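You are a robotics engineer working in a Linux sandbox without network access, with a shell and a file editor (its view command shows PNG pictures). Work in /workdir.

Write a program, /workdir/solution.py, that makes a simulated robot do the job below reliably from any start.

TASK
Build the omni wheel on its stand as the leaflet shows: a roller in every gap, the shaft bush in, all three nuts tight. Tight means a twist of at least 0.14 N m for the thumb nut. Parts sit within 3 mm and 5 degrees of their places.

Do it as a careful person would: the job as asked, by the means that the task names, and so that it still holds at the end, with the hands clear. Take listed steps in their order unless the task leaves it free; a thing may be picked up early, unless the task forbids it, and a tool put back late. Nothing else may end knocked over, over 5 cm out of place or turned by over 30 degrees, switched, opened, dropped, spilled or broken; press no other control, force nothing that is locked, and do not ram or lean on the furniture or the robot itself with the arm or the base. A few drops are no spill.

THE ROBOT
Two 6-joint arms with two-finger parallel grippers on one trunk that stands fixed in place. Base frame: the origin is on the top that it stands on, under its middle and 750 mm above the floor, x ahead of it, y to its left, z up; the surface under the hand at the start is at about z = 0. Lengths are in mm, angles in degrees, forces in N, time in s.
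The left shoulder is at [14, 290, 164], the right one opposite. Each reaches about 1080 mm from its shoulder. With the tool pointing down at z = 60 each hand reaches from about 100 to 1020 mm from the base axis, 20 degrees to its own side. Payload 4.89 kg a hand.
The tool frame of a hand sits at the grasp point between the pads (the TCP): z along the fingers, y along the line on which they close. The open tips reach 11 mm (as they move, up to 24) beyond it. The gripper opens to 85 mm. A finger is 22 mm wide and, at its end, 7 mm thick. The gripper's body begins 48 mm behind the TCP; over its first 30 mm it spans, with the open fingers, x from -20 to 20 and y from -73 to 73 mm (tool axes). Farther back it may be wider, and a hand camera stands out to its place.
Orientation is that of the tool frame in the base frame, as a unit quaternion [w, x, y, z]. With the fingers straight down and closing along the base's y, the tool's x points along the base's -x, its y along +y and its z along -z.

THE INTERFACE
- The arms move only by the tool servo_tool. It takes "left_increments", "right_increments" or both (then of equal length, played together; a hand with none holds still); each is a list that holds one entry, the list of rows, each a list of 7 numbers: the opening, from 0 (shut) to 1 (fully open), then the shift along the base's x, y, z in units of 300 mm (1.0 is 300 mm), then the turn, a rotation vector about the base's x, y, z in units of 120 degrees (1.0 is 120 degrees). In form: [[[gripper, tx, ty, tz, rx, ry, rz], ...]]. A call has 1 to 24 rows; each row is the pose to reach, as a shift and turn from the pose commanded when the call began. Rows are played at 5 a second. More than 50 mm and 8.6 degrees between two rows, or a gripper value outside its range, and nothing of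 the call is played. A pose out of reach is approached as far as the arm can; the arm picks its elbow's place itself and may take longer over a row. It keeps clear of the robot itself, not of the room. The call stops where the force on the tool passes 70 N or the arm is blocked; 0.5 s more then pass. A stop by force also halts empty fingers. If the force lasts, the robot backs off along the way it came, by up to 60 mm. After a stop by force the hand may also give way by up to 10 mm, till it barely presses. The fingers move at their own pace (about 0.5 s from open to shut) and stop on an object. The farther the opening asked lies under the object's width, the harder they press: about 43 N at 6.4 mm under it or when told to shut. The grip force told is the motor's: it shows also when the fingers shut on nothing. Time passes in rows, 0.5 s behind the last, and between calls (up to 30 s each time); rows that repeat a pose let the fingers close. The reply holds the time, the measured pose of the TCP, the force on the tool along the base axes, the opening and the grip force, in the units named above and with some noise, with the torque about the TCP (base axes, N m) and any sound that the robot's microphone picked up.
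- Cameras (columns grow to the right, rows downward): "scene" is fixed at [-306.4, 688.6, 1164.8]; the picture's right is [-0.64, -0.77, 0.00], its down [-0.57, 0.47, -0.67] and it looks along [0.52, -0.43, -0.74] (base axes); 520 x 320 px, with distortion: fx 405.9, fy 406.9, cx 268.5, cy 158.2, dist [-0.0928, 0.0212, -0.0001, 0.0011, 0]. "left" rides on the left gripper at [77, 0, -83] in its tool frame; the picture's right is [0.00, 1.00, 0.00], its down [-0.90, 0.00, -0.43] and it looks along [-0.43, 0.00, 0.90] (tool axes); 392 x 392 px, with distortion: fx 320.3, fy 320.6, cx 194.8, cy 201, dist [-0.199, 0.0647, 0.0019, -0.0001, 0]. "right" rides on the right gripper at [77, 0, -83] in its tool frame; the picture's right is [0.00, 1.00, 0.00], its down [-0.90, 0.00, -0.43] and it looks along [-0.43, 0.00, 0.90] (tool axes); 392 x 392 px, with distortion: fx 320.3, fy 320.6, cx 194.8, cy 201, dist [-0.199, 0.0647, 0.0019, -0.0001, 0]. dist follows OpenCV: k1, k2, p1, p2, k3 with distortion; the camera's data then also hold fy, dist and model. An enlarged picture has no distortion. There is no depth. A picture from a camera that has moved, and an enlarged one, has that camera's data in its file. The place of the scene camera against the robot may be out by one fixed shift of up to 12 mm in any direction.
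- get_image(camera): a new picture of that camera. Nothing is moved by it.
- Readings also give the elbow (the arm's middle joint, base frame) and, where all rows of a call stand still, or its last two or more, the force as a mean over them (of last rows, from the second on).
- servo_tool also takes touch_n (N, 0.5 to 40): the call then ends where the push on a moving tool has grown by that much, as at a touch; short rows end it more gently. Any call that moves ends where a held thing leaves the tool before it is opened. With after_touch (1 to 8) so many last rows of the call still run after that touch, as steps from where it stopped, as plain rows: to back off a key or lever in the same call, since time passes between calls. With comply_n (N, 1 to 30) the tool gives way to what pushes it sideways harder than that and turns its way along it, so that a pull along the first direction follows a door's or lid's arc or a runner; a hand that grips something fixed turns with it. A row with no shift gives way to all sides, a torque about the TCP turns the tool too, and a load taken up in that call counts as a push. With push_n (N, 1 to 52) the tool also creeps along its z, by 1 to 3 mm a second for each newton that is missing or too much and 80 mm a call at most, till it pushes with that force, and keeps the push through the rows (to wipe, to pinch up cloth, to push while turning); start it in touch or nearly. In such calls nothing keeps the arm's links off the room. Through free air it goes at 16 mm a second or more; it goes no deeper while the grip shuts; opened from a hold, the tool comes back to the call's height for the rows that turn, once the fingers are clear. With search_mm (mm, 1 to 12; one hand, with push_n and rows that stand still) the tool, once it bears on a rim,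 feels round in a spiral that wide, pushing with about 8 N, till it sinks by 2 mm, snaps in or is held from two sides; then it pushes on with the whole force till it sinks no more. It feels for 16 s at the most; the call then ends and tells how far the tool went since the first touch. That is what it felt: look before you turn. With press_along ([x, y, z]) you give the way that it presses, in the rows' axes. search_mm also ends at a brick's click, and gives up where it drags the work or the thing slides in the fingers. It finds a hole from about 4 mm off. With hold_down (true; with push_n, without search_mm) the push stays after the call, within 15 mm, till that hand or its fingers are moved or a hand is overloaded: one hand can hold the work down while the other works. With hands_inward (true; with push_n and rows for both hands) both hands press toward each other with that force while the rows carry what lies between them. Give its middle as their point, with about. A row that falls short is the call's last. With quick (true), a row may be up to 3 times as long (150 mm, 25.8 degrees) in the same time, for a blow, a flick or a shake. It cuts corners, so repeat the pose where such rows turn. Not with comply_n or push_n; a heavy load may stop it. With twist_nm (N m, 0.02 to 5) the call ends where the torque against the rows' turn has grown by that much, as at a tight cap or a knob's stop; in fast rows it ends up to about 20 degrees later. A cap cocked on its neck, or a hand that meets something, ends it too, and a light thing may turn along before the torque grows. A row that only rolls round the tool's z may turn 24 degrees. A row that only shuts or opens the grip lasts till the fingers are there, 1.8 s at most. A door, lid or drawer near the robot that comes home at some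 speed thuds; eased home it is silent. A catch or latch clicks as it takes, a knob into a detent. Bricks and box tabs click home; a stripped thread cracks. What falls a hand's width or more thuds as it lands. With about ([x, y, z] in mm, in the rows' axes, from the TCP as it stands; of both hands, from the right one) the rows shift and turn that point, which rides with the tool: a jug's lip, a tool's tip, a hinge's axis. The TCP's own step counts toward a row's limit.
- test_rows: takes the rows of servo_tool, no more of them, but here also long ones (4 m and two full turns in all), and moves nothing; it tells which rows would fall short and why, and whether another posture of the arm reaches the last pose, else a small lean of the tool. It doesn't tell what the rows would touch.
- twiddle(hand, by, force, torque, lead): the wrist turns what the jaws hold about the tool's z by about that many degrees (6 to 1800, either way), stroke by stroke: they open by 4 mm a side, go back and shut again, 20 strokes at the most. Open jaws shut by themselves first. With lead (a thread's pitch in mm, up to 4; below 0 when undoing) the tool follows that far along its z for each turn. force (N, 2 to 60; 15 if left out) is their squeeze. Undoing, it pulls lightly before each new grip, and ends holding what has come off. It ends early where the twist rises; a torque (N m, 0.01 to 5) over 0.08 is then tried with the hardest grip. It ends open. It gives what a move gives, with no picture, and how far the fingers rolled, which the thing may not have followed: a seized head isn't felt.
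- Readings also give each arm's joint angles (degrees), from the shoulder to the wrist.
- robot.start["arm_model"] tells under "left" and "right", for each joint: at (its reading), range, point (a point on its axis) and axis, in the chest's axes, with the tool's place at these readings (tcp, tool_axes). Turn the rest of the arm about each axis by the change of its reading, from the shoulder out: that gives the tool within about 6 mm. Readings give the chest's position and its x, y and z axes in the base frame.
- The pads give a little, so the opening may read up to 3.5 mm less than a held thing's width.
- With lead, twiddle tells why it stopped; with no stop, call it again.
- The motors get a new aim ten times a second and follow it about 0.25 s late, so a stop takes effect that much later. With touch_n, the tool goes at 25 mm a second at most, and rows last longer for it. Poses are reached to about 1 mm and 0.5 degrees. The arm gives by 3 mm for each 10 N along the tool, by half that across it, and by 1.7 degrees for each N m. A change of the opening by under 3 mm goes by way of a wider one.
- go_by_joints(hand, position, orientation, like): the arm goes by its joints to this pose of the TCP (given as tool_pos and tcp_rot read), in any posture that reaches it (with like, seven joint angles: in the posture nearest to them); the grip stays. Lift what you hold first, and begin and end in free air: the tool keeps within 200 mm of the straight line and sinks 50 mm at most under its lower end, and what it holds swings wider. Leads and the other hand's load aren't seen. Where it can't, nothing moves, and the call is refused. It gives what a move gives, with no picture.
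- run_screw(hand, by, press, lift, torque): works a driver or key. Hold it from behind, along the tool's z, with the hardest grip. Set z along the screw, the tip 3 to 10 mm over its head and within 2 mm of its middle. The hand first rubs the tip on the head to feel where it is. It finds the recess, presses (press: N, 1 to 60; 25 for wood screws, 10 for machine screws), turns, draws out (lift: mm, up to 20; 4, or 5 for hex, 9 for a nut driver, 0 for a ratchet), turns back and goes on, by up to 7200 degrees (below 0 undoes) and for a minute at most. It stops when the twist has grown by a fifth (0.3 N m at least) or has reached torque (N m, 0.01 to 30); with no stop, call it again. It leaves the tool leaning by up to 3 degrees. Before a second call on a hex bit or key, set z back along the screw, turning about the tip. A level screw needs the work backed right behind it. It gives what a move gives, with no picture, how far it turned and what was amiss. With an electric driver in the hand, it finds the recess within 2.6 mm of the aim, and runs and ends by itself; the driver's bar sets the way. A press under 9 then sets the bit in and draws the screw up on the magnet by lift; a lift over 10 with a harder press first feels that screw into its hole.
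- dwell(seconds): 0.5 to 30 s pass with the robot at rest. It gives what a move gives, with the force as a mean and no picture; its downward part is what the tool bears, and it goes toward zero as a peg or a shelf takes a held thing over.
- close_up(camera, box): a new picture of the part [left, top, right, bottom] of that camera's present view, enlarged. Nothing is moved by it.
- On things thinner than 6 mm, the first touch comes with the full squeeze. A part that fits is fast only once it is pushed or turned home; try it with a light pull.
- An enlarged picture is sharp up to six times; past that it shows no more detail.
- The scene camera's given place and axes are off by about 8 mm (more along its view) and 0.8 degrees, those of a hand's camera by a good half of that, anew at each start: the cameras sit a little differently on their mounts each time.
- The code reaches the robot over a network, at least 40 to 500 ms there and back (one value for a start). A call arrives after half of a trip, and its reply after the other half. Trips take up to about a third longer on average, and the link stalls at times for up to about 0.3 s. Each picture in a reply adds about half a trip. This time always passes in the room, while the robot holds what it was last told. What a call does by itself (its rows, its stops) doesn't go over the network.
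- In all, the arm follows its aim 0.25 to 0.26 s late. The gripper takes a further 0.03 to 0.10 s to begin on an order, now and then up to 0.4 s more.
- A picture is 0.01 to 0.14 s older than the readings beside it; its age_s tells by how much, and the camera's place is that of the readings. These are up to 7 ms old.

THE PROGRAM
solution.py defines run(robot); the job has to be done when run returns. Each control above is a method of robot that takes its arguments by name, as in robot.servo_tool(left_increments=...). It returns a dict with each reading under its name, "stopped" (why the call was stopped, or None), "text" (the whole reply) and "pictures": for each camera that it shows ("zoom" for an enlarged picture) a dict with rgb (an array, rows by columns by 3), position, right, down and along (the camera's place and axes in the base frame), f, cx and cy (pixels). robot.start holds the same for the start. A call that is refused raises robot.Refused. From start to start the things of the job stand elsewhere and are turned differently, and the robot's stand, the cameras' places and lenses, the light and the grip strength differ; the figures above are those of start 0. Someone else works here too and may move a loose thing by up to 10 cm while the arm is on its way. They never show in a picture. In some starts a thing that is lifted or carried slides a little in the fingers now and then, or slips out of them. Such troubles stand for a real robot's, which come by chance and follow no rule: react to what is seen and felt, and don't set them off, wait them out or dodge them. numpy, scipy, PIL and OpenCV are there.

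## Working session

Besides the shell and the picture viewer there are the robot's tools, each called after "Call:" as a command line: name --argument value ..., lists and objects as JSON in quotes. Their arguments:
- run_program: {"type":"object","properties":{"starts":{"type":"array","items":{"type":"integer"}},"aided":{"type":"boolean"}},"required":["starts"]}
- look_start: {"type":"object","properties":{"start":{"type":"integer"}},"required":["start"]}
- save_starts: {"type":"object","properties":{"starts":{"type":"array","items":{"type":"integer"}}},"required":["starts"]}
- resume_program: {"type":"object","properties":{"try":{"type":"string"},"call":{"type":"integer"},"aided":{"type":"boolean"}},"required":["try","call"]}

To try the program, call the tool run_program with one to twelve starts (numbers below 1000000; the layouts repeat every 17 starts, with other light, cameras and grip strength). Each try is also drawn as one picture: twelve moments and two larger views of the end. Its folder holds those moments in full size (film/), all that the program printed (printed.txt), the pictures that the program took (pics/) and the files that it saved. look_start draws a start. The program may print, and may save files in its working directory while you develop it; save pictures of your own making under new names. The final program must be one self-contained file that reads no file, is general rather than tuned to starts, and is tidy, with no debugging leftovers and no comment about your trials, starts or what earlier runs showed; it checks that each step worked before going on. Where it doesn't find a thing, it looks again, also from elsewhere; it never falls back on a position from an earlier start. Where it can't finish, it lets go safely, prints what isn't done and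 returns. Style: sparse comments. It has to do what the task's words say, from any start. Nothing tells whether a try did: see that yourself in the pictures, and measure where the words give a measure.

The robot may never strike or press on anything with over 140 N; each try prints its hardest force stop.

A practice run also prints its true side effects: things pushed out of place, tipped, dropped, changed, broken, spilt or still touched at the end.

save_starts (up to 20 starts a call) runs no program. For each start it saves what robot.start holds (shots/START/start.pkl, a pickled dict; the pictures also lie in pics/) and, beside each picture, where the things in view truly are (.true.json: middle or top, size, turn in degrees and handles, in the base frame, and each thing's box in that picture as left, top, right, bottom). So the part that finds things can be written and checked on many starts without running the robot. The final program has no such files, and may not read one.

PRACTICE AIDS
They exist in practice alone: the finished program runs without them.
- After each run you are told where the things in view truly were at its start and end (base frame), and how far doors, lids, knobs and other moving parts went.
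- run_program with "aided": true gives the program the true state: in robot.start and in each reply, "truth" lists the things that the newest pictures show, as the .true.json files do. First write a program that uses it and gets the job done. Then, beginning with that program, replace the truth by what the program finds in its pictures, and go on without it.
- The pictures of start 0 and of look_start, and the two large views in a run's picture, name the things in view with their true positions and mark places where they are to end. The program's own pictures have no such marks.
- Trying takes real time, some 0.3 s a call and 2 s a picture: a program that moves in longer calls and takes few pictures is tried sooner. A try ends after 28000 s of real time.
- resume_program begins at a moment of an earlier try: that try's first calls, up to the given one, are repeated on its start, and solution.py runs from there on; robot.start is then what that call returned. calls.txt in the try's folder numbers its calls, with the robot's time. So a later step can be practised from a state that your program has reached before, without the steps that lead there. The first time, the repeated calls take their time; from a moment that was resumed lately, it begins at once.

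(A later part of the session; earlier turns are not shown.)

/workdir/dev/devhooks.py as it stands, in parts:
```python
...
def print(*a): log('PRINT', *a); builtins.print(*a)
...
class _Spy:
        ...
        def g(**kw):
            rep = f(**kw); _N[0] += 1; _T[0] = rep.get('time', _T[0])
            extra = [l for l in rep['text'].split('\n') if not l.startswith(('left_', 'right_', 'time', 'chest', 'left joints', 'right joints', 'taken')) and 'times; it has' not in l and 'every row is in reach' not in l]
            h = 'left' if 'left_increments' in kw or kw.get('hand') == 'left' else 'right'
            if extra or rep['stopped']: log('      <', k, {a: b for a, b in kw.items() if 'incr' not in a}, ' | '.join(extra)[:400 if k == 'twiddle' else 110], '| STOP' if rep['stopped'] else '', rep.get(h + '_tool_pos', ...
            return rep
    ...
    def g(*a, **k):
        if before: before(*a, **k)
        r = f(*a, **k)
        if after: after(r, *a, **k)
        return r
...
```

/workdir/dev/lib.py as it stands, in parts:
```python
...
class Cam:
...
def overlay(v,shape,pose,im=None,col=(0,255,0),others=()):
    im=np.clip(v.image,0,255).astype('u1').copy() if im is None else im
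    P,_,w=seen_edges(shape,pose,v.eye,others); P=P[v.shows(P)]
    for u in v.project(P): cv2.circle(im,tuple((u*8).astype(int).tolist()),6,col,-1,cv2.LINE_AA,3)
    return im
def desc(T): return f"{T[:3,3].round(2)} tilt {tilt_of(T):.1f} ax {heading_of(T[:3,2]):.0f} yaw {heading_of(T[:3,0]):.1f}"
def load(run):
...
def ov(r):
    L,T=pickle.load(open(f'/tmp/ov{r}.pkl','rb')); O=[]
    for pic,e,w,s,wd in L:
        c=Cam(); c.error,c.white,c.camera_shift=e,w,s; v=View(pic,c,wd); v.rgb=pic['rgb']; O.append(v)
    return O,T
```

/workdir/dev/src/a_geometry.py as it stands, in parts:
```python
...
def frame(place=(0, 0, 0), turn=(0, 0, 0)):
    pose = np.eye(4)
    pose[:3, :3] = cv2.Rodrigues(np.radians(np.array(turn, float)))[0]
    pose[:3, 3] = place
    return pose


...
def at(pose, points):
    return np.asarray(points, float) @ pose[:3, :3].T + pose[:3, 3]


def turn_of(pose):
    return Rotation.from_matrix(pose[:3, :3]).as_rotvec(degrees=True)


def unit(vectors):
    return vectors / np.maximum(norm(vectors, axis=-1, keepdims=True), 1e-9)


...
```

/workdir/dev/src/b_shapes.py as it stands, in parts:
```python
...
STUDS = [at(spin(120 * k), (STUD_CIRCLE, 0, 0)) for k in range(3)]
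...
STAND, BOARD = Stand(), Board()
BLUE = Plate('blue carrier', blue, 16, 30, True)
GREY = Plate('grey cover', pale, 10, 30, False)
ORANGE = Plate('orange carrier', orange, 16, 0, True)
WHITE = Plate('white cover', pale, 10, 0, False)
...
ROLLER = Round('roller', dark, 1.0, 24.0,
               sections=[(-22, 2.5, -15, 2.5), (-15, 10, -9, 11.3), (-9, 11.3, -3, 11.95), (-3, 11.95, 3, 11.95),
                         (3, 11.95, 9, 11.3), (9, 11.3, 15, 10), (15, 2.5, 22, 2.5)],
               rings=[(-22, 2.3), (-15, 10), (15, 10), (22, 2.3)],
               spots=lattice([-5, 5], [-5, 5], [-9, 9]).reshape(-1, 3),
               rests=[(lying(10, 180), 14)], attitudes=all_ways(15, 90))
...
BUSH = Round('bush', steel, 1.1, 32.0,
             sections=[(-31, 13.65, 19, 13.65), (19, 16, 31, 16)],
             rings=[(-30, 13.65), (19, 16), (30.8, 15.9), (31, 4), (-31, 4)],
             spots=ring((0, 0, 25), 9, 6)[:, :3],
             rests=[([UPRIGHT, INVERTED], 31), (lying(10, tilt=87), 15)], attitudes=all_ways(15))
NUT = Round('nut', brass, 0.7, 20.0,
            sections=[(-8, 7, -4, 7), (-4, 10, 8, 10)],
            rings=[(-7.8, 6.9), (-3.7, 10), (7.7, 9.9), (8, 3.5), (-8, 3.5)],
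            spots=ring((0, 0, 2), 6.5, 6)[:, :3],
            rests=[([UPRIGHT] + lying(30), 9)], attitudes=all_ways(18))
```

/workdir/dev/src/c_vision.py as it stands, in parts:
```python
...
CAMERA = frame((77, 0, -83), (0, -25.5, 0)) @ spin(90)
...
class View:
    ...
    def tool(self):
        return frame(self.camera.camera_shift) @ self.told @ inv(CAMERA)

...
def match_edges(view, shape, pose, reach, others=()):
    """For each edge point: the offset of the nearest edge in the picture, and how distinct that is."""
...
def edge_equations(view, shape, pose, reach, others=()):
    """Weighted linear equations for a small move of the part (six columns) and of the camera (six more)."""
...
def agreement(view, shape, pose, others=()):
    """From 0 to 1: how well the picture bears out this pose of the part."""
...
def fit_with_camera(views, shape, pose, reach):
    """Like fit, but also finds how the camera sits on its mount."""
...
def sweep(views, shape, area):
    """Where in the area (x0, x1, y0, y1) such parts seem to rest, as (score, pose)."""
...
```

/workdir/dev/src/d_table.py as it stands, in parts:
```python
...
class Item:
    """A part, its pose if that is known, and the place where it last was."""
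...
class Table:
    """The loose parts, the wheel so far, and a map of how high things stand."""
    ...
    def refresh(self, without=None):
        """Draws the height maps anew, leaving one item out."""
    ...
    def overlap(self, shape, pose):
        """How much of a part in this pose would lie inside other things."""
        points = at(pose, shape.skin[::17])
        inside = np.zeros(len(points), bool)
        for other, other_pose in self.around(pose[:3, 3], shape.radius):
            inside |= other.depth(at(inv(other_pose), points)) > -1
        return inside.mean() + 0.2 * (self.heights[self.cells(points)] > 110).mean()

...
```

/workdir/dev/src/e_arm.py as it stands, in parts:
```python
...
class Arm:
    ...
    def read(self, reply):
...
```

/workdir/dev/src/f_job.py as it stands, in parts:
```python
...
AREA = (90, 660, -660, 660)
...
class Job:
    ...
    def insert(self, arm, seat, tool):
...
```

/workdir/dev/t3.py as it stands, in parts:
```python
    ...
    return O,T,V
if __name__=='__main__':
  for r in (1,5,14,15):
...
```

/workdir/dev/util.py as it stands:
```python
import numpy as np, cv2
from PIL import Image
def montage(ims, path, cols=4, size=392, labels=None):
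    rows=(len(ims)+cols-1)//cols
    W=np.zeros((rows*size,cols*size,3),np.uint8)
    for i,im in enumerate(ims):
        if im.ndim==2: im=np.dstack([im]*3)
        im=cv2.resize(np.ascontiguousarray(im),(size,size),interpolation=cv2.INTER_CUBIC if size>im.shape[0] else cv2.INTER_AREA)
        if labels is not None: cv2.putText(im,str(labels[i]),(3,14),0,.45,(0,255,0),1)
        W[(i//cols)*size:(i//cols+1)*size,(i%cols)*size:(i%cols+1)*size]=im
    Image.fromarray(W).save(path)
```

```bash
cd /workdir/runs/010_start2; wc -l log.txt; cut -c1-230 log.txt | head -72
```

```text
228 log.txt
[53 61s] calibrate left [330.15  49.47  33.53] tilt 0.1 ax 154 yaw -0.6 [-1.66  4.39 -3.72] [-0.18 -0.13  1.03] [-0.11 -0.52 -0.62]
[79 92s] calibrate right [329.73  49.92  34.84] tilt 0.1 ax -157 yaw -0.2 [ 1.52  2.13 -4.39] [0.01 0.22 0.2 ] [-0.31  0.11  0.31]
[79 92s]   map blue carrier [277.51 413.96  23.11] tilt 1.1 ax 85 yaw 15.5
[79 92s]   map orange carrier [242.54 248.34  23.61] tilt 1.0 ax -177 yaw 114.7
[79 92s]   map white cover [434.74 246.35  18.34] tilt 0.9 ax 93 yaw 16.4
[79 92s]   map grey cover [429.38 423.37  17.47] tilt 0.8 ax -5 yaw 115.5
[79 92s]   map nut [343.34 -45.11   7.36] tilt 3.4 ax -176 yaw -0.0
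[79 92s]   map nut [ 316.38 -148.35   14.18] tilt 0.7 ax -94 yaw -0.1
[79 92s]   map nut [ 194.87 -244.21    6.68] tilt 6.2 ax -22 yaw -0.1
[79 92s]   map roller [ 449.52 -204.4    22.94] tilt 90.5 ax 1 yaw 162.9
[79 92s]   map roller [ 449.83 -360.15   22.96] tilt 90.3 ax 1 yaw 163.3
[79 92s]   map roller [ 449.74 -308.48   23.12] tilt 91.0 ax 1 yaw -172.7
[79 92s]   map roller [ 363.45 -256.09   15.9 ] tilt 90.7 ax 1 yaw -178.5
[79 92s]   map roller [ 362.92 -360.48   21.58] tilt 90.0 ax 0 yaw 80.7
[79 92s]   map roller [ 449.1  -256.33   22.84] tilt 92.7 ax 1 yaw 178.0
[79 92s]   map roller [ 364.21 -152.48   21.07] tilt 91.8 ax 1 yaw -171.3
[79 92s]   map roller [ 448.64 -100.25   26.81] tilt 89.3 ax 0 yaw 36.1
[79 92s]   map roller [ 363.17 -308.87   16.04] tilt 90.6 ax 1 yaw -166.9
[79 92s]   map roller [ 448.38 -152.54   23.2 ] tilt 91.3 ax 1 yaw 176.3
[79 92s]   map roller [ 363.79 -204.33   21.88] tilt 90.8 ax 1 yaw -168.7
[79 92s]   map roller [ 363.56 -100.41   24.64] tilt 88.6 ax 0 yaw -1.3
[79 92s]   map bush [572.63 262.85  20.85] tilt 87.3 ax 7 yaw 6.9
[79 92s] === STEP 1 blue carrier real 124
[85 127s]   examine left blue carrier [277.5 414.   23.1] 10 [82, 85] -> [277.93 414.75  23.71] tilt 0.3 ax 55 yaw 15.4 score 0.75
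[86 127s]   plan seat pick [-3. 12. 15.] put [ 0. 12. -0.] [ 1.97 -0.    6.6 ]
[89 130s]   fit pick blue carrier [89] [278.28 415.31  23.77] tilt 0.4 ax 32 yaw 15.4 d [0.36 0.56 0.06] [0.  0.2 0. ] score 0.88
[91 134s]   grip 64.0 -> 73.1 [280.08 415.1   30.65] err [ 0.21 -0.18  0.33] F [ 0.7 -0.7 -0.5]
[95 139s]   fit measure_load blue carrier [95] [330.46  50.06 124.29] tilt 0.1 ax 24 yaw -0.5 d [ 0.05  0.68 -0.1 ] [-0.1  0.  -0. ] score 0.85
[99 147s]   grip 80.1 -> 80.4 [332.08  49.    57.15] err [0.06 0.26 0.1 ] F [-0.4  0.  -0.6]
[104 154s]   fit check_seated blue carrier [101, 104] [329.16  49.23  50.27] tilt 0.5 ax 168 yaw -0.7 d [-0.78 -0.47  0.27] [-0.1 -0.5 -0.3] score 0.49
[104 154s] === STEP 2 roller real 156
[112 162s]   examine right roller [ 449.5 -204.4   22.9] 10 [109, 112] -> [ 450.66 -203.59   21.55] tilt 90.4 ax 180 yaw 86.7 score 0.73
[113 162s]   plan seat pick [-0. -0. 90.] put [ 0.  0. 29.] [-27.15   0.    -0.  ]
[116 166s]   fit pick roller [116] [ 449.8  -203.11   21.56] tilt 91.4 ax -179 yaw -0.5 d [-0.87  0.48  0.02] [-0.  -1.1  1.1] score 0.78
[118 170s]   grip 21.0 -> 30.0 [ 450.4  -203.62   48.67] err [-0.08 -0.03 -0.03] F [-0.3 -0.3  1.2]
[122 175s]   fit measure_load roller [122] [372.86  74.46  76.43] tilt 90.1 ax 119 yaw -104.7 d [-0.31  0.37  0.44] [ 0.  -0.2  0. ] score 0.85
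[125 180s]   grip 37.0 -> 37.1 [373.    72.98  81.57] err [-0.08 -0.43 -0.11] F [0.8 0.3 1. ]
[130 183s]   fit check_seated roller [127, 130] [373.95  74.15  46.29] tilt 89.0 ax -61 yaw -57.7 d [ 1.21  0.42 -0.71] [-0.8 -0.5 -0. ] score 0.71
[130 183s] === STEP 3 roller real 168
[136 188s]   examine right roller [ 449.8 -360.2   23. ] 10 [133, 136] -> [ 450.49 -359.26   21.06] tilt 89.3 ax -1 yaw 64.9 score 0.77
[137 188s]   plan seat pick [ -0.  -1. -91.] put [ 0.  0. 89.] [-27.15   0.    -0.  ]
[140 193s]   fit pick roller [140] [ 450.28 -361.08   21.15] tilt 89.2 ax -0 yaw -2.0 d [-0.21 -1.82  0.09] [-0.  -0.1  0.6] score 0.77
[142 197s]   grip 21.0 -> 29.8 [ 450.6  -359.12   48.37] err [0.39 0.12 0.17] F [-0.4 -0.4  0.8]
[144 198s]       < test_rows {} right hand would fall short: row 22, 23, 24 (row 22: joint 6 at its end (1 is at the shoulder); short by 9.0 m    
[145 198s]       < test_rows {} right hand would fall short: row 22, 23, 24 (row 22: joint 6 at its end (1 is at the shoulder); short by 7.0 m    
[145 198s] PRINT roller: the arm finds no way; trying again
[148 202s]       < servo_tool {'touch_n': 4} stopped in row 11 (right hand): the force on the tool changed by as much as was asked; the commanded pose now  | STOP [450.1, -359.1, 49.0] [1.2, -0.2, 0.7] 29.8
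[149 204s]   grip 41.8 -> 41.9 [ 450.   -359.22   48.37] err [-0.17  0.04 -0.1 ] F [ 0.2  0.2 -0.9]
[156 209s]   examine right roller [ 450.5 -359.3   21.1] 10 [153, 156] -> [ 450.85 -361.22   21.83] tilt 90.7 ax -179 yaw 75.9 score 0.77
[157 209s]   plan seat pick [  0.  -1. -89.] put [ 0.  0. 89.] [-27.15   0.     0.  ]
[160 211s]   fit pick roller [160] [ 450.9  -361.23   21.81] tilt 90.6 ax -179 yaw -0.7 d [ 0.05 -0.02 -0.02] [-0.   0.1  0.3] score 0.82
[162 215s]   grip 21.0 -> 30.2 [ 450.3  -361.32   48.97] err [-0.18 -0.09  0.  ] F [1.2 0.  0.6]
[167 224s]   fit measure_load roller [167] [329.42  99.85  74.43] tilt 90.1 ax -1 yaw -143.7 d [-0.15  0.19 -0.35] [ 0.   0.1 -0.3] score 0.93
[170 228s]   grip 37.2 -> 37.5 [329.9   99.28  82.77] err [-0.1   0.2   0.25] F [-1.2 -0.3  0.2]
[175 232s]   fit check_seated roller [172, 175] [329.74  99.84  46.56] tilt 90.2 ax -1 yaw -150.3 d [ 0.01  0.61 -0.44] [-0.1  0.2 -0.1] score 0.73
[175 232s] === STEP 4 roller real 197
[181 237s]   examine right roller [ 449.7 -308.5   23.1] 10 [178, 181] -> [ 449.74 -307.27   21.49] tilt 88.0 ax -0 yaw -75.8 score 0.80
[182 237s]   plan seat pick [ -0.  -2. -90.] put [  0.  -0. -31.] [-27.15   0.    -0.  ]
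[186 244s]   fit pick roller [186] [ 450.26 -308.65   21.52] tilt 88.3 ax -0 yaw -0.3 d [ 0.52 -1.39  0.03] [-0.   0.3  0.1] score 0.76
[188 247s]   grip 21.0 -> 30.0 [ 448.8  -307.02   48.77] err [0.01 0.22 0.15] F [ 0.8 -0.7  0.1]
[192 253s]   fit measure_load roller [192] [287.2   73.7   76.29] tilt 90.1 ax 59 yaw -169.9 d [ 0.8  -0.41  0.73] [-0.2  0.2  0.3] score 0.93
[195 257s]   grip 37.0 -> 37.0 [285.    74.78  81.47] err [-0.09 -0.31 -0.14] F [-0.9  0.2 -0.6]
[200 261s]   fit check_seated roller [197, 200] [286.43  74.11  46.37] tilt 89.7 ax 60 yaw -11.2 d [ 0.28 -0.61 -0.63] [-0.2 -0.8  0.4] score 0.64
[200 261s] === STEP 5 roller real 212
[206 265s]   examine right roller [ 363.4 -256.1   15.9] 10 [203, 206] -> [ 365.7  -255.93   21.83] tilt 90.3 ax -179 yaw -87.1 score 0.75
[207 265s]   plan seat pick [ 0. -0. 91.] put [ 0.  0. 29.] [-27.15   0.    -0.  ]
[210 270s]   fit pick roller [210] [ 364.66 -255.37   21.82] tilt 90.9 ax -179 yaw 0.7 d [-1.04  0.56 -0.01] [ 0.  -0.6  0.3] score 0.78
[212 274s]   grip 21.0 -> 30.0 [ 365.6  -255.82   48.57] err [ 0.02  0.1  -0.38] F [-0.4  0.1 -0.2]
[216 278s]   fit measure_load roller [216] [285.17  25.26  75.43] tilt 90.1 ax 119 yaw -105.0 d [0.21 0.84 0.42] [-0.  -0.2 -0.1] score 0.93
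[219 282s]   grip 37.0 -> 37.0 [285.8   23.48  81.87] err [ 0.24 -0.36  0.5 ] F [-0.5 -0.9 -0.3]
[224 286s]   fit check_seated roller [221, 224] [286.84  25.16  46.86] tilt 87.0 ax 120 yaw 136.6 d [ 1.27  0.44 -0.14] [2.2 2.3 0.8] score 0.51
[224 286s] === STEP 6 roller real 226
```

View /workdir/runs/010_start2/film.png

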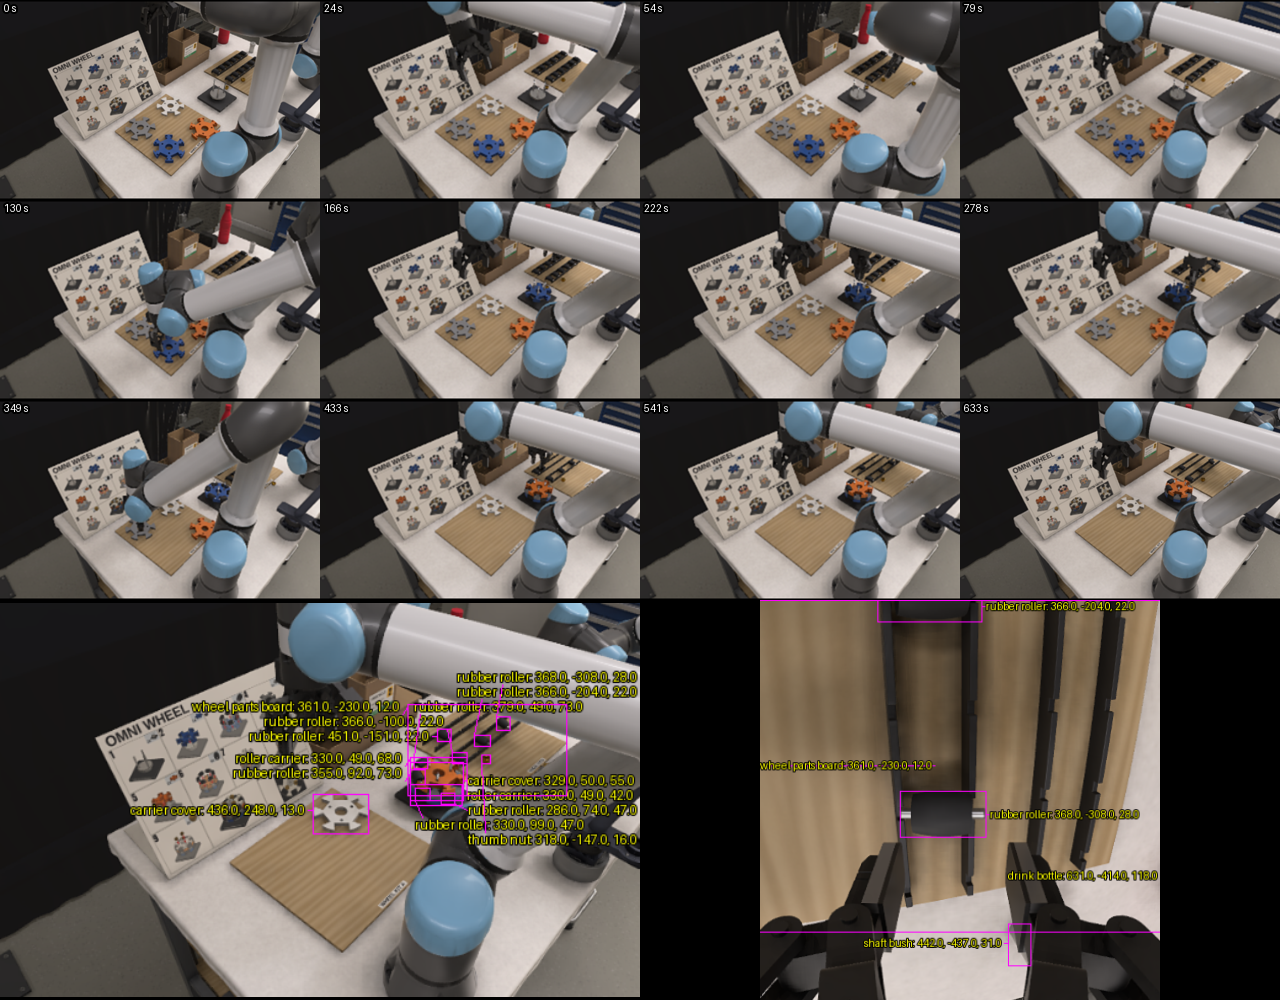

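```bash
cd /workdir/dev; cat >> lib.py <<'E'
SH={s.name:s for s in (STAND,BLUE,GREY,ORANGE,WHITE,ROLLER,BUSH,NUT)}
def fits(run):
    out=[]
    with open(f'{_d}/../runs/{run}/fits.pkl','rb') as f:
        while True:
            try: out.append(pickle.load(f))
            except EOFError: return out
E
cat > show.py <<'E'
"""show.py RUN n1 n2 ... : overlay of the last fit that used each view"""
from lib import *
import sys
run=sys.argv[1]; a=sys.argv[2:]; raw='raw' in a; a=[int(x) for x in a if x!='raw']
V=load(run); F=fits(run); ims=[];lab=[]
for n in a:
    v=V[n]; f=[f for f in F if n in f[2] and f[4] is not None]; im=v.rgb.copy(); l=str(n)
    if f:
        f=max(f,key=lambda f:f[5]); o=[(SH[s],p) for s,p in f[6]]; l+=f' {f[0]} {agreement(v,SH[f[1]],f[4],o):.2f}'
        if not raw: im=overlay(v,SH[f[1]],f[4],im,others=o)
    ims.append(im); lab.append(l)
montage(ims,'/tmp/s.png',min(4,len(ims)),330 if len(ims)>3 else 392,lab)
E
grep -E "STEP|check_seated|measure_load" ../runs/010_start2/log.txt | cut -c1-170 | sed -n 16,36p; python3 show.py 010_start2 95 101 104 122 221 224 133 136
```

```text
[224 286s] === STEP 6 roller real 226
[241 306s]   fit measure_load roller [241] [328.01  -0.19  75.69] tilt 90.5 ax 179 yaw -14.9 d [-0.6   0.66  0.39] [ 0.  -0.2  0. ] score 0.92
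[249 314s]   fit check_seated roller [246, 249] [328.53  -0.69  47.73] tilt 86.7 ax -179 yaw -171.9 d [-0.06  0.07  0.73] [-0.4  3.3  1.4] score 0.73
[249 314s] === STEP 7 roller real 241
[265 330s]   fit measure_load roller [265] [372.78  24.13  74.12] tilt 89.7 ax 59 yaw 39.5 d [ 0.87  0.41 -0.65] [ 0.2 -0.2 -0.3] score 0.80
[273 338s]   fit check_seated roller [270, 273] [372.91  23.49  47.65] tilt 86.5 ax -122 yaw -150.0 d [ 0.74 -0.24  0.65] [-2.   3.4 -1.2] score 0.68
[273 338s] === STEP 8 grey cover real 253
[291 359s]   fit measure_load grey cover [291] [329.88  51.05 118.07] tilt 0.6 ax 80 yaw -120.3 d [1.03 0.93 0.07] [-0.3  0.2 -0. ] score 0.83
[299 369s]   fit check_seated grey cover [296, 299] [330.    49.89  60.65] tilt 0.5 ax -56 yaw -0.4 d [0.07 0.19 0.65] [ 0.4  0.3 -0. ] score 0.79
[299 369s] === STEP 9 orange carrier real 270
[315 384s]   fit measure_load orange carrier [315] [331.14  50.96 123.3 ] tilt 0.3 ax 145 yaw 119.7 d [ 0.16  0.83 -0.24] [-0.  -0.   0.1] score 0.84
[323 396s]   fit check_seated orange carrier [320, 323] [329.18  49.75  76.31] tilt 0.2 ax 131 yaw -0.5 d [-0.75  0.05  0.31] [-0.2 -0.1 -0.1] score 0.55
[323 396s] === STEP 10 roller real 285
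[341 417s]   fit measure_load roller [341] [381.21  49.5  100.9 ] tilt 90.1 ax -91 yaw 26.2 d [ 1.21  0.29 -0.32] [ 0.1 -0.1 -0.2] score 0.94
[349 426s]   fit check_seated roller [346, 349] [379.85  49.23  72.57] tilt 90.1 ax -91 yaw 163.5 d [ 0.67 -0.06 -0.43] [ 0.1  0.4 -0.2] score 0.77
[349 426s] === STEP 11 roller real 299
[365 442s]   fit measure_load roller [365] [355.55  93.26 101.83] tilt 89.8 ax -30 yaw -70.4 d [ 0.31  0.19 -0.04] [ 0.1 -0.  -0. ] score 0.94
[373 450s]   fit check_seated roller [370, 373] [355.05  92.32  72.38] tilt 89.6 ax -32 yaw -108.3 d [ 0.47 -0.5  -0.62] [-1.7  0.5 -1.4] score 0.77
[373 450s] === STEP 12 roller real 313
```

View /tmp/s.png

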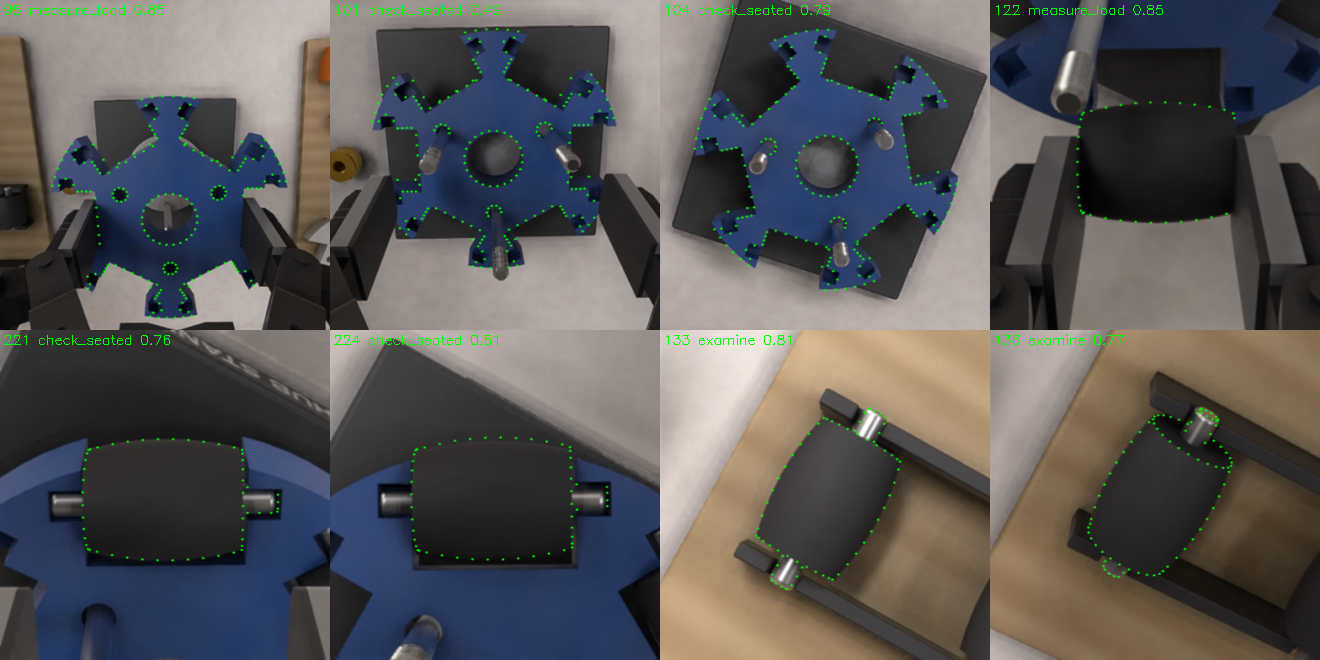

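```bash
cd /workdir/dev; cat > t7.py <<'E'
from lib import *
from scipy.optimize import least_squares
def sets():
    for run in ('009_start1','009_start5','009_start14','009_start15','010_start2'):
        V=load(run); ks=[k for k in sorted(V) if V[k].r['target'] is not None]; S=V[ks[0]].r['target']
        for hand in ('left','right'):
            W=[V[k] for k in ks if V[k].r['hand']==hand and norm(V[k].r['target']-S)<1e-3]
            c=Cam(); c.white=W[0].camera.white
            for v in W: v.camera=c
            T,s=fit_with_camera(W,STAND,frame(S),20); T,s=fit_with_camera(W,STAND,T,2)
            yield run,hand,W,T,V
if __name__=='__main__':
  for run,hand,W,T,V in sets():
    A=[];Bv=[]
    for v in W:
        a,b=edge_equations(v,STAND,T,1.2); P,ac,w,off,d=match_edges(v,STAND,T,1.2); L=at(inv(T),P); g=a[:,:3]
        base=L[:,2]<-10; fl=np.abs(L[:,2])<.1; st=L[:,2]>1
        rad=unit(L*(1,1,0)); sq=np.where(np.abs(L[:,:1])>np.abs(L[:,1:2]),np.sign(L)*(1,0,0),np.sign(L)*(0,1,0))
        cs=np.array(STUDS)[np.argmin(norm(L[:,None,:2]-np.array(STUDS)[:,:2],axis=2),1)]
        ex=np.stack([(g*sq).sum(1)*base,g[:,2]*base,(g*rad).sum(1)*fl,(g*unit(cs)).sum(1)*st,(g*unit((L-cs)*(1,1,0))).sum(1)*st],1)
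        A.append(np.hstack([a,ex])); Bv.append(b)
    A=np.vstack(A);Bv=np.concatenate(Bv); x=np.linalg.lstsq(A,Bv,rcond=None)[0]
    print(run,hand,len(W),'rms %.2f %.2f'%(Bv.std(),(Bv-A@x).std()),'stand',T[:3,3]+x[:3],turn_of(T)+x[3:6],'dcam',x[6:12],'model',x[12:])
E
python3 t7.py; python3 - <<'E'
import sys; sys.path.insert(0,'/workdir/dev')
from t7 import *
for run,hand,W,T,V in sets():
    if run.startswith('009_start5'):
        ims=[cv2.resize(v.rgb,None,fx=1,fy=1) for v in W[1:3]]+[overlay(W[1],STAND,T,W[1].rgb.copy())]; montage(ims,'/tmp/s.png',3,500); break
E
```

```text
009_start1 left 6 rms 0.28 0.26 stand [329.56 -49.94  33.71] [ 0.13 -0.02 -0.56] dcam [-0.02 -0.57  2.07 -0.1   0.01  0.01] model [-0.45  0.67 -0.23 -0.16 -0.08]
009_start1 right 6 rms 0.29 0.26 stand [329.94 -49.15  34.88] [ 0.19  0.04 -0.02] dcam [ 0.02 -0.83  1.83 -0.13  0.    0.03] model [-0.38  0.82 -0.23 -0.13 -0.07]
009_start5 left 6 rms 0.28 0.26 stand [330.46  -0.16  33.01] [ 0.18  0.04 -0.02] dcam [-0.01 -0.24 -0.53 -0.04  0.   -0.02] model [ 0.05  0.39  0.19  0.07 -0.09]
009_start5 right 6 rms 0.26 0.24 stand [329.62  -0.2   34.48] [ 0.15  0.07 -0.46] dcam [-0.06 -0.3   3.08 -0.05  0.    0.01] model [-0.71  0.57 -0.34 -0.29 -0.1 ]
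009_start14 left 6 rms 0.26 0.25 stand [329.9  -50.61  33.32] [ 0.04 -0.02 -0.18] dcam [ 0.03 -0.23 -0.78 -0.04 -0.   -0.01] model [ 0.15  0.31  0.13  0.1  -0.05]
009_start14 right 6 rms 0.27 0.26 stand [329.78 -49.79  34.58] [0.03 0.04 0.06] dcam [-0.01 -0.14  1.82 -0.02  0.01 -0.05] model [-0.44  0.41 -0.15 -0.17 -0.1 ]
009_start15 left 6 rms 0.27 0.25 stand [330.2  -49.87  33.89] [-0.02  0.19  0.11] dcam [-0.07 -0.56  0.16 -0.09  0.01 -0.04] model [-0.05  0.63  0.01  0.03 -0.05]
009_start15 right 6 rms 0.26 0.24 stand [329.64 -50.33  34.15] [0.07 0.06 0.19] dcam [ 0.01 -0.57  1.32 -0.09 -0.   -0.  ] model [-0.31  0.74 -0.14 -0.11 -0.08]
010_start2 left 6 rms 0.28 0.27 stand [330.12  49.47  33.31] [-0.06 -0.1  -0.62] dcam [ 0.   -0.33  1.3  -0.05  0.    0.  ] model [-0.28  0.44 -0.14 -0.1  -0.07]
010_start2 right 6 rms 0.27 0.24 stand [329.69  49.92  34.63] [ 0.   -0.04 -0.15] dcam [-0.08 -0.26  3.47 -0.04  0.01 -0.03] model [-0.82  0.62 -0.27 -0.28 -0.1 ]
```

View /tmp/s.png

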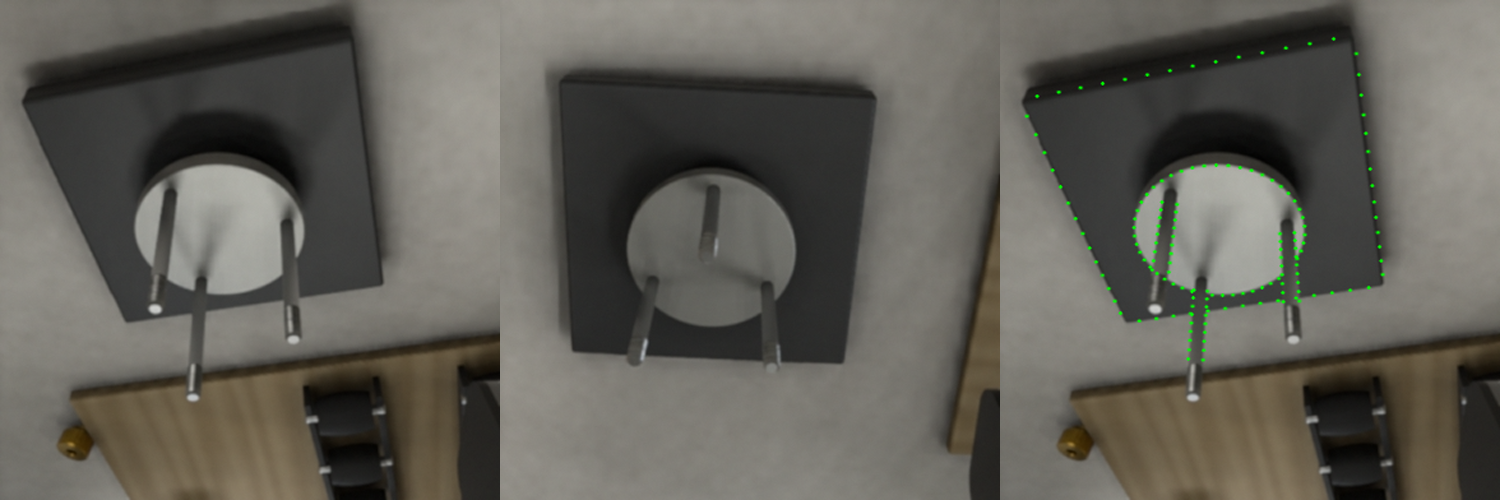

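```bash
cd /workdir/dev; cat > t8.py <<'E'
from t7 import *
for run,hand,W,T,V in sets():
    for piv in ('eye','tcp'):
        A=[];Bv=[]
        for v in W:
            a,b=edge_equations(v,STAND,T,1.2); P,ac,w,off,d=match_edges(v,STAND,T,1.2); L=at(inv(T),P); g=a[:,:3]
            c=v.eye if piv=='eye' else v.tool[:3,3]
            ex=np.c_[-np.radians(np.cross(P-c,g)),g[:,2]*(L[:,2]<-10)]
            A.append(np.hstack([a,ex])); Bv.append(b)
        A=np.vstack(A);Bv=np.concatenate(Bv); x=np.linalg.lstsq(A,Bv,rcond=None)[0]
        print(run,hand,piv,'rms %.3f %.3f'%(Bv.std(),(Bv-A@x).std()),'stand',T[:3,3]+x[:3],turn_of(T)+x[3:6],'dcam',x[6:12],'bias',x[12:])
    D=np.array([np.r_[(v.told@inv(CAMERA)-v.r['pose'])[:3,3],turn_of(v.told@inv(CAMERA)@inv(v.r['pose']))] for v in W]); print('      told-reading',np.median(D,0),D.std(0))
E
python3 t8.py
```

```text
009_start1 left eye rms 0.281 0.261 stand [329.57 -49.68  33.72] [ 0.22 -0.02 -0.55] dcam [-0.08 -0.56  0.01 -0.09 -0.    0.05] bias [0.06 0.   0.04 0.49]
009_start1 left tcp rms 0.281 0.260 stand [329.52 -49.55  33.68] [ 0.28  0.   -0.58] dcam [ 0.11 -0.79  0.05 -0.13 -0.03  0.08] bias [0.13 0.02 0.05 0.52]
      told-reading [-0.49 -0.08 -0.59  0.08 -0.04 -0.06] [0.19 0.09 0.14 0.07 0.05 0.04]
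009_start1 right eye rms 0.291 0.244 stand [330.13 -49.51  34.86] [ 0.08 -0.01  0.29] dcam [-0.94 -0.8   0.09 -0.13  0.13 -0.16] bias [-0.06 -0.02  0.09  0.72]
009_start1 right tcp rms 0.291 0.245 stand [330.13 -49.54  34.86] [ 0.05 -0.01  0.34] dcam [-0.9  -0.88  0.11 -0.15  0.14 -0.16] bias [-0.1  -0.03  0.14  0.73]
      told-reading [-0.11  0.51  0.38  0.06 -0.   -0.07] [0.17 0.22 0.16 0.03 0.03 0.06]
009_start5 left eye rms 0.279 0.268 stand [330.42  -0.51  33.14] [ 0.07  0.06 -0.09] dcam [ 0.12 -0.16  0.06 -0.02 -0.   -0.01] bias [-0.07  0.01 -0.06  0.16]
009_start5 left tcp rms 0.279 0.268 stand [330.46  -0.58  33.16] [ 0.03  0.05 -0.06] dcam [-0.07  0.    0.03  0.    0.02 -0.04] bias [-0.12  0.01 -0.07  0.13]
      told-reading [ 0.67 -0.25 -0.97  0.06  0.   -0.03] [0.07 0.26 0.29 0.02 0.05 0.04]
009_start5 right eye rms 0.258 0.240 stand [329.52  -0.74  34.45] [-0.02  0.08 -0.27] dcam [-0.61 -0.28 -0.1  -0.05  0.1  -0.15] bias [-0.12  0.01  0.01  0.29]
009_start5 right tcp rms 0.258 0.238 stand [329.54  -0.99  34.38] [-0.13  0.07 -0.15] dcam [-0.91 -0.62 -0.03 -0.1   0.16 -0.23] bias [-0.23  0.01  0.03  0.34]
      told-reading [-0.31 -0.42  0.46  0.05 -0.01  0.01] [0.12 0.11 0.23 0.04 0.05 0.02]
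009_start14 left eye rms 0.262 0.241 stand [330.05 -50.53  33.39] [ 0.07 -0.05  0.03] dcam [-0.51 -0.22 -0.01 -0.03  0.06 -0.11] bias [ 0.02 -0.03  0.09  0.29]
009_start14 left tcp rms 0.262 0.241 stand [330.11 -50.5   33.39] [ 0.09 -0.08 -0.  ] dcam [-0.24 -0.17 -0.   -0.03  0.02 -0.06] bias [ 0.04 -0.06  0.13  0.29]
      told-reading [-1.14  0.34 -2.05  0.03 -0.06  0.01] [1.52 1.65 0.46 0.02 0.05 0.05]
009_start14 right eye rms 0.267 0.252 stand [329.75 -49.83  34.63] [0.03 0.04 0.3 ] dcam [-0.71 -0.04 -0.   -0.01  0.1  -0.18] bias [0.   0.01 0.09 0.11]
009_start14 right tcp rms 0.267 0.251 stand [329.67 -49.81  34.62] [0.04 0.07 0.29] dcam [-0.48 -0.11  0.   -0.02  0.07 -0.14] bias [0.01 0.04 0.12 0.12]
      told-reading [-0.3   0.32  0.51 -0.   -0.02 -0.03] [0.13 0.13 0.11 0.05 0.06 0.05]
009_start15 left eye rms 0.272 0.233 stand [330.93 -49.62  33.85] [ 0.04 -0.04 -0.18] dcam [ 0.95 -0.58  0.11 -0.09 -0.15  0.18] bias [ 0.04 -0.13 -0.04  0.58]
009_start15 left tcp rms 0.272 0.234 stand [331.13 -49.54  33.89] [ 0.08 -0.14 -0.32] dcam [ 1.24 -0.31  0.06 -0.04 -0.2   0.26] bias [ 0.07 -0.25 -0.09  0.54]
      told-reading [ 0.57  0.06 -0.62  0.03  0.1   0.02] [0.15 0.17 0.15 0.03 0.06 0.04]
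009_start15 right eye rms 0.264 0.240 stand [329.53 -50.55  34.17] [0.01 0.09 0.26] dcam [-0.2  -0.5  -0.1  -0.08  0.03 -0.05] bias [-0.04  0.02  0.01  0.59]
009_start15 right tcp rms 0.264 0.241 stand [329.56 -50.52  34.15] [0.01 0.08 0.27] dcam [-0.2  -0.61 -0.07 -0.1   0.03 -0.05] bias [-0.05  0.02  0.02  0.59]
      told-reading [-0.07 -0.41  0.26  0.01  0.06 -0.  ] [0.11 0.21 0.13 0.04 0.06 0.04]
010_start2 left eye rms 0.281 0.245 stand [329.45  49.93  33.3 ] [ 0.1   0.12 -0.55] dcam [-0.29 -0.37 -0.05 -0.07  0.04 -0.03] bias [0.1  0.14 0.03 0.41]
010_start2 left tcp rms 0.281 0.244 stand [329.26  49.96  33.2 ] [ 0.13  0.22 -0.51] dcam [-0.37 -1.    0.06 -0.17  0.06 -0.05] bias [0.15 0.25 0.05 0.49]
      told-reading [-0.11 -0.49 -0.67 -0.02 -0.04 -0.08] [0.23 0.14 0.16 0.04 0.04 0.07]
010_start2 right eye rms 0.267 0.260 stand [329.55  49.63  34.77] [-0.07 -0.01 -0.06] dcam [-0.28 -0.04 -0.01 -0.01  0.04 -0.09] bias [-0.06  0.04  0.02  0.07]
010_start2 right tcp rms 0.267 0.262 stand [329.59  49.59  34.74] [-0.09 -0.02 -0.03] dcam [-0.32 -0.25  0.03 -0.04  0.05 -0.1 ] bias [-0.1   0.04  0.04  0.1 ]
      told-reading [-0.41  0.11  0.3  -0.05 -0.08 -0.06] [0.16 0.19 0.08 0.04 0.04 0.04]
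```

```bash
cd /workdir/dev; cat >> lib.py <<'E'
import zlib
def state(run,k):
    """table and calibrated overview views of a run"""
    st=pickle.loads(zlib.decompress(open(f'{_d}/../runs/{run}/state{k}.z','rb').read())); t=Table()
    def items(L):
        out=[]
        for d in L: i=Item(None,None); vars(i).update(d); i.shape=SH[d['shape']]; out.append(i)
        return out
    t.loose,t.built,t.floor,t.clutter=items(st['loose']),items(st['built']),st['floor'],st['clutter']; t.refresh()
    V=load(run)
    for v in V.values():
        a=st['arms'][v.r['hand']=='right']; v.camera.error,v.camera.white,v.camera.camera_shift=a['error'],a['white'],a['camera_shift']
    return t,V,[V[k] for k in sorted(V)[:12]],st
E
cat > t9.py <<'E'
from lib import *
t,V,O,st=state('010_start2',1)
t.refresh(t.loose[-1])
F=[(s,p) for s,p in sweep(O,BUSH,AREA)]
print([(round(float(s),2),desc(p),round(t.overlap(BUSH,p),2)) for s,p in F if norm(p[:2,3]-(442,-437))<20])
F=[f for f in F if t.overlap(BUSH,f[1])<.25]; F.sort(key=lambda f:-f[0]); print(len(F),F[69][0])
print([(round(float(s),2),p[:3,3].round()) for s,p in F if abs(p[2,2])>.9][:5])
montage([v.rgb for v in O[6:]]+[O[2].rgb,cv2.applyColorMap((np.sqrt(t.heights/300)*255).astype('u1'),cv2.COLORMAP_JET)[:,20:460,::-1]],'/tmp/s.png',4,360)
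E
python3 t9.py
```

```text
[(0.35, '[ 438.34 -436.08   39.  ] tilt 0.0 ax 0 yaw 0.0', np.float64(0.0)), (0.2, '[ 451.54 -429.48   15.  ] tilt 87.0 ax -110 yaw -110.0', np.float64(0.0))]
399 0.24718718
[(0.35, array([ 438., -436.,   39.])), (0.34, array([ 366., -126.,   31.])), (0.32, array([ 366., -227.,   31.])), (0.31, array([433., 426.,  39.])), (0.3, array([439., 242.,  39.]))]
```

View /tmp/s.png

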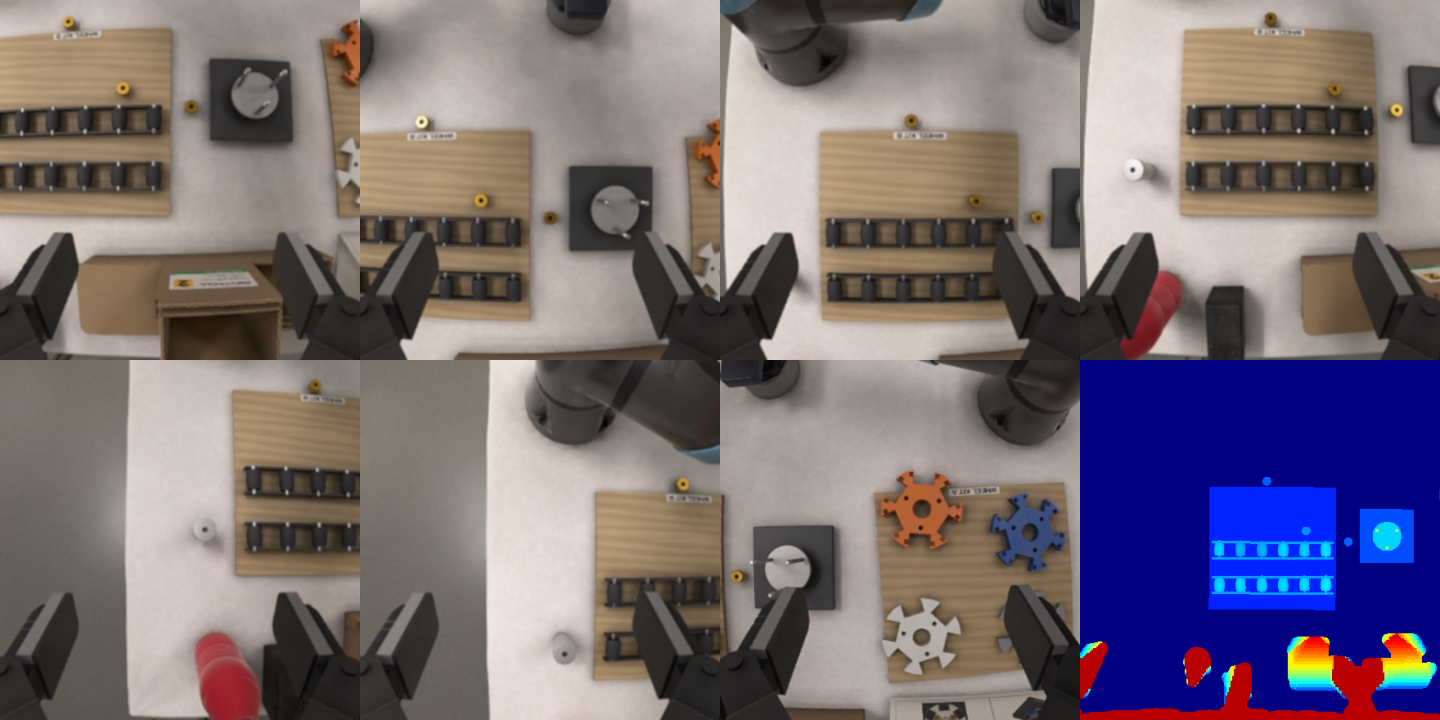

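```bash
cd /workdir; python3 - <<'E'
import glob,json,collections
seen={}
for f in glob.glob('shots/*/pics/*.true.json'):
    d=json.load(open(f)); L=d if isinstance(d,list) else d.get('things',d)
    for t in L:
        seen.setdefault(t.get('name'),(f,t))
for k,(f,t) in seen.items(): print(k,{a:b for a,b in t.items() if a not in('name','box')})
E
cd dev; python3 - <<'E'
from lib import *
ims=[]
for r in (1,14,15):
    O,T=ov(r)
    for v in O[4:]: ims.append(v.rgb[252:,20:160] if v is O[4] else v.rgb[252:,170:310])
montage(ims,'/tmp/s.png',6,230)
E
```

```text
roller carrier {'centre': [232.0, 397.0, 16.0], 'size': [116.0, 120.0, 16.0], 'yaw': -131.0, 'tilt': 8, 'foot_top_z': [-3.0, 35.0]}
rubber roller {'centre': [432.0, -206.0, 22.0], 'size': [24.0, 44.0, 24.0], 'yaw': -88.0, 'tilt': 9, 'foot_top_z': [8.0, 36.0]}
carrier cover {'centre': [416.0, 418.0, 11.0], 'size': [116.0, 120.0, 10.0], 'yaw': 178.0, 'tilt': 6, 'foot_top_z': [0.0, 22.0]}
shaft bush {'centre': [217.0, -268.0, 39.0], 'size': [32.0, 32.0, 62.0], 'yaw': -102.0, 'tilt': 0, 'foot_top_z': [8.0, 70.0]}
```

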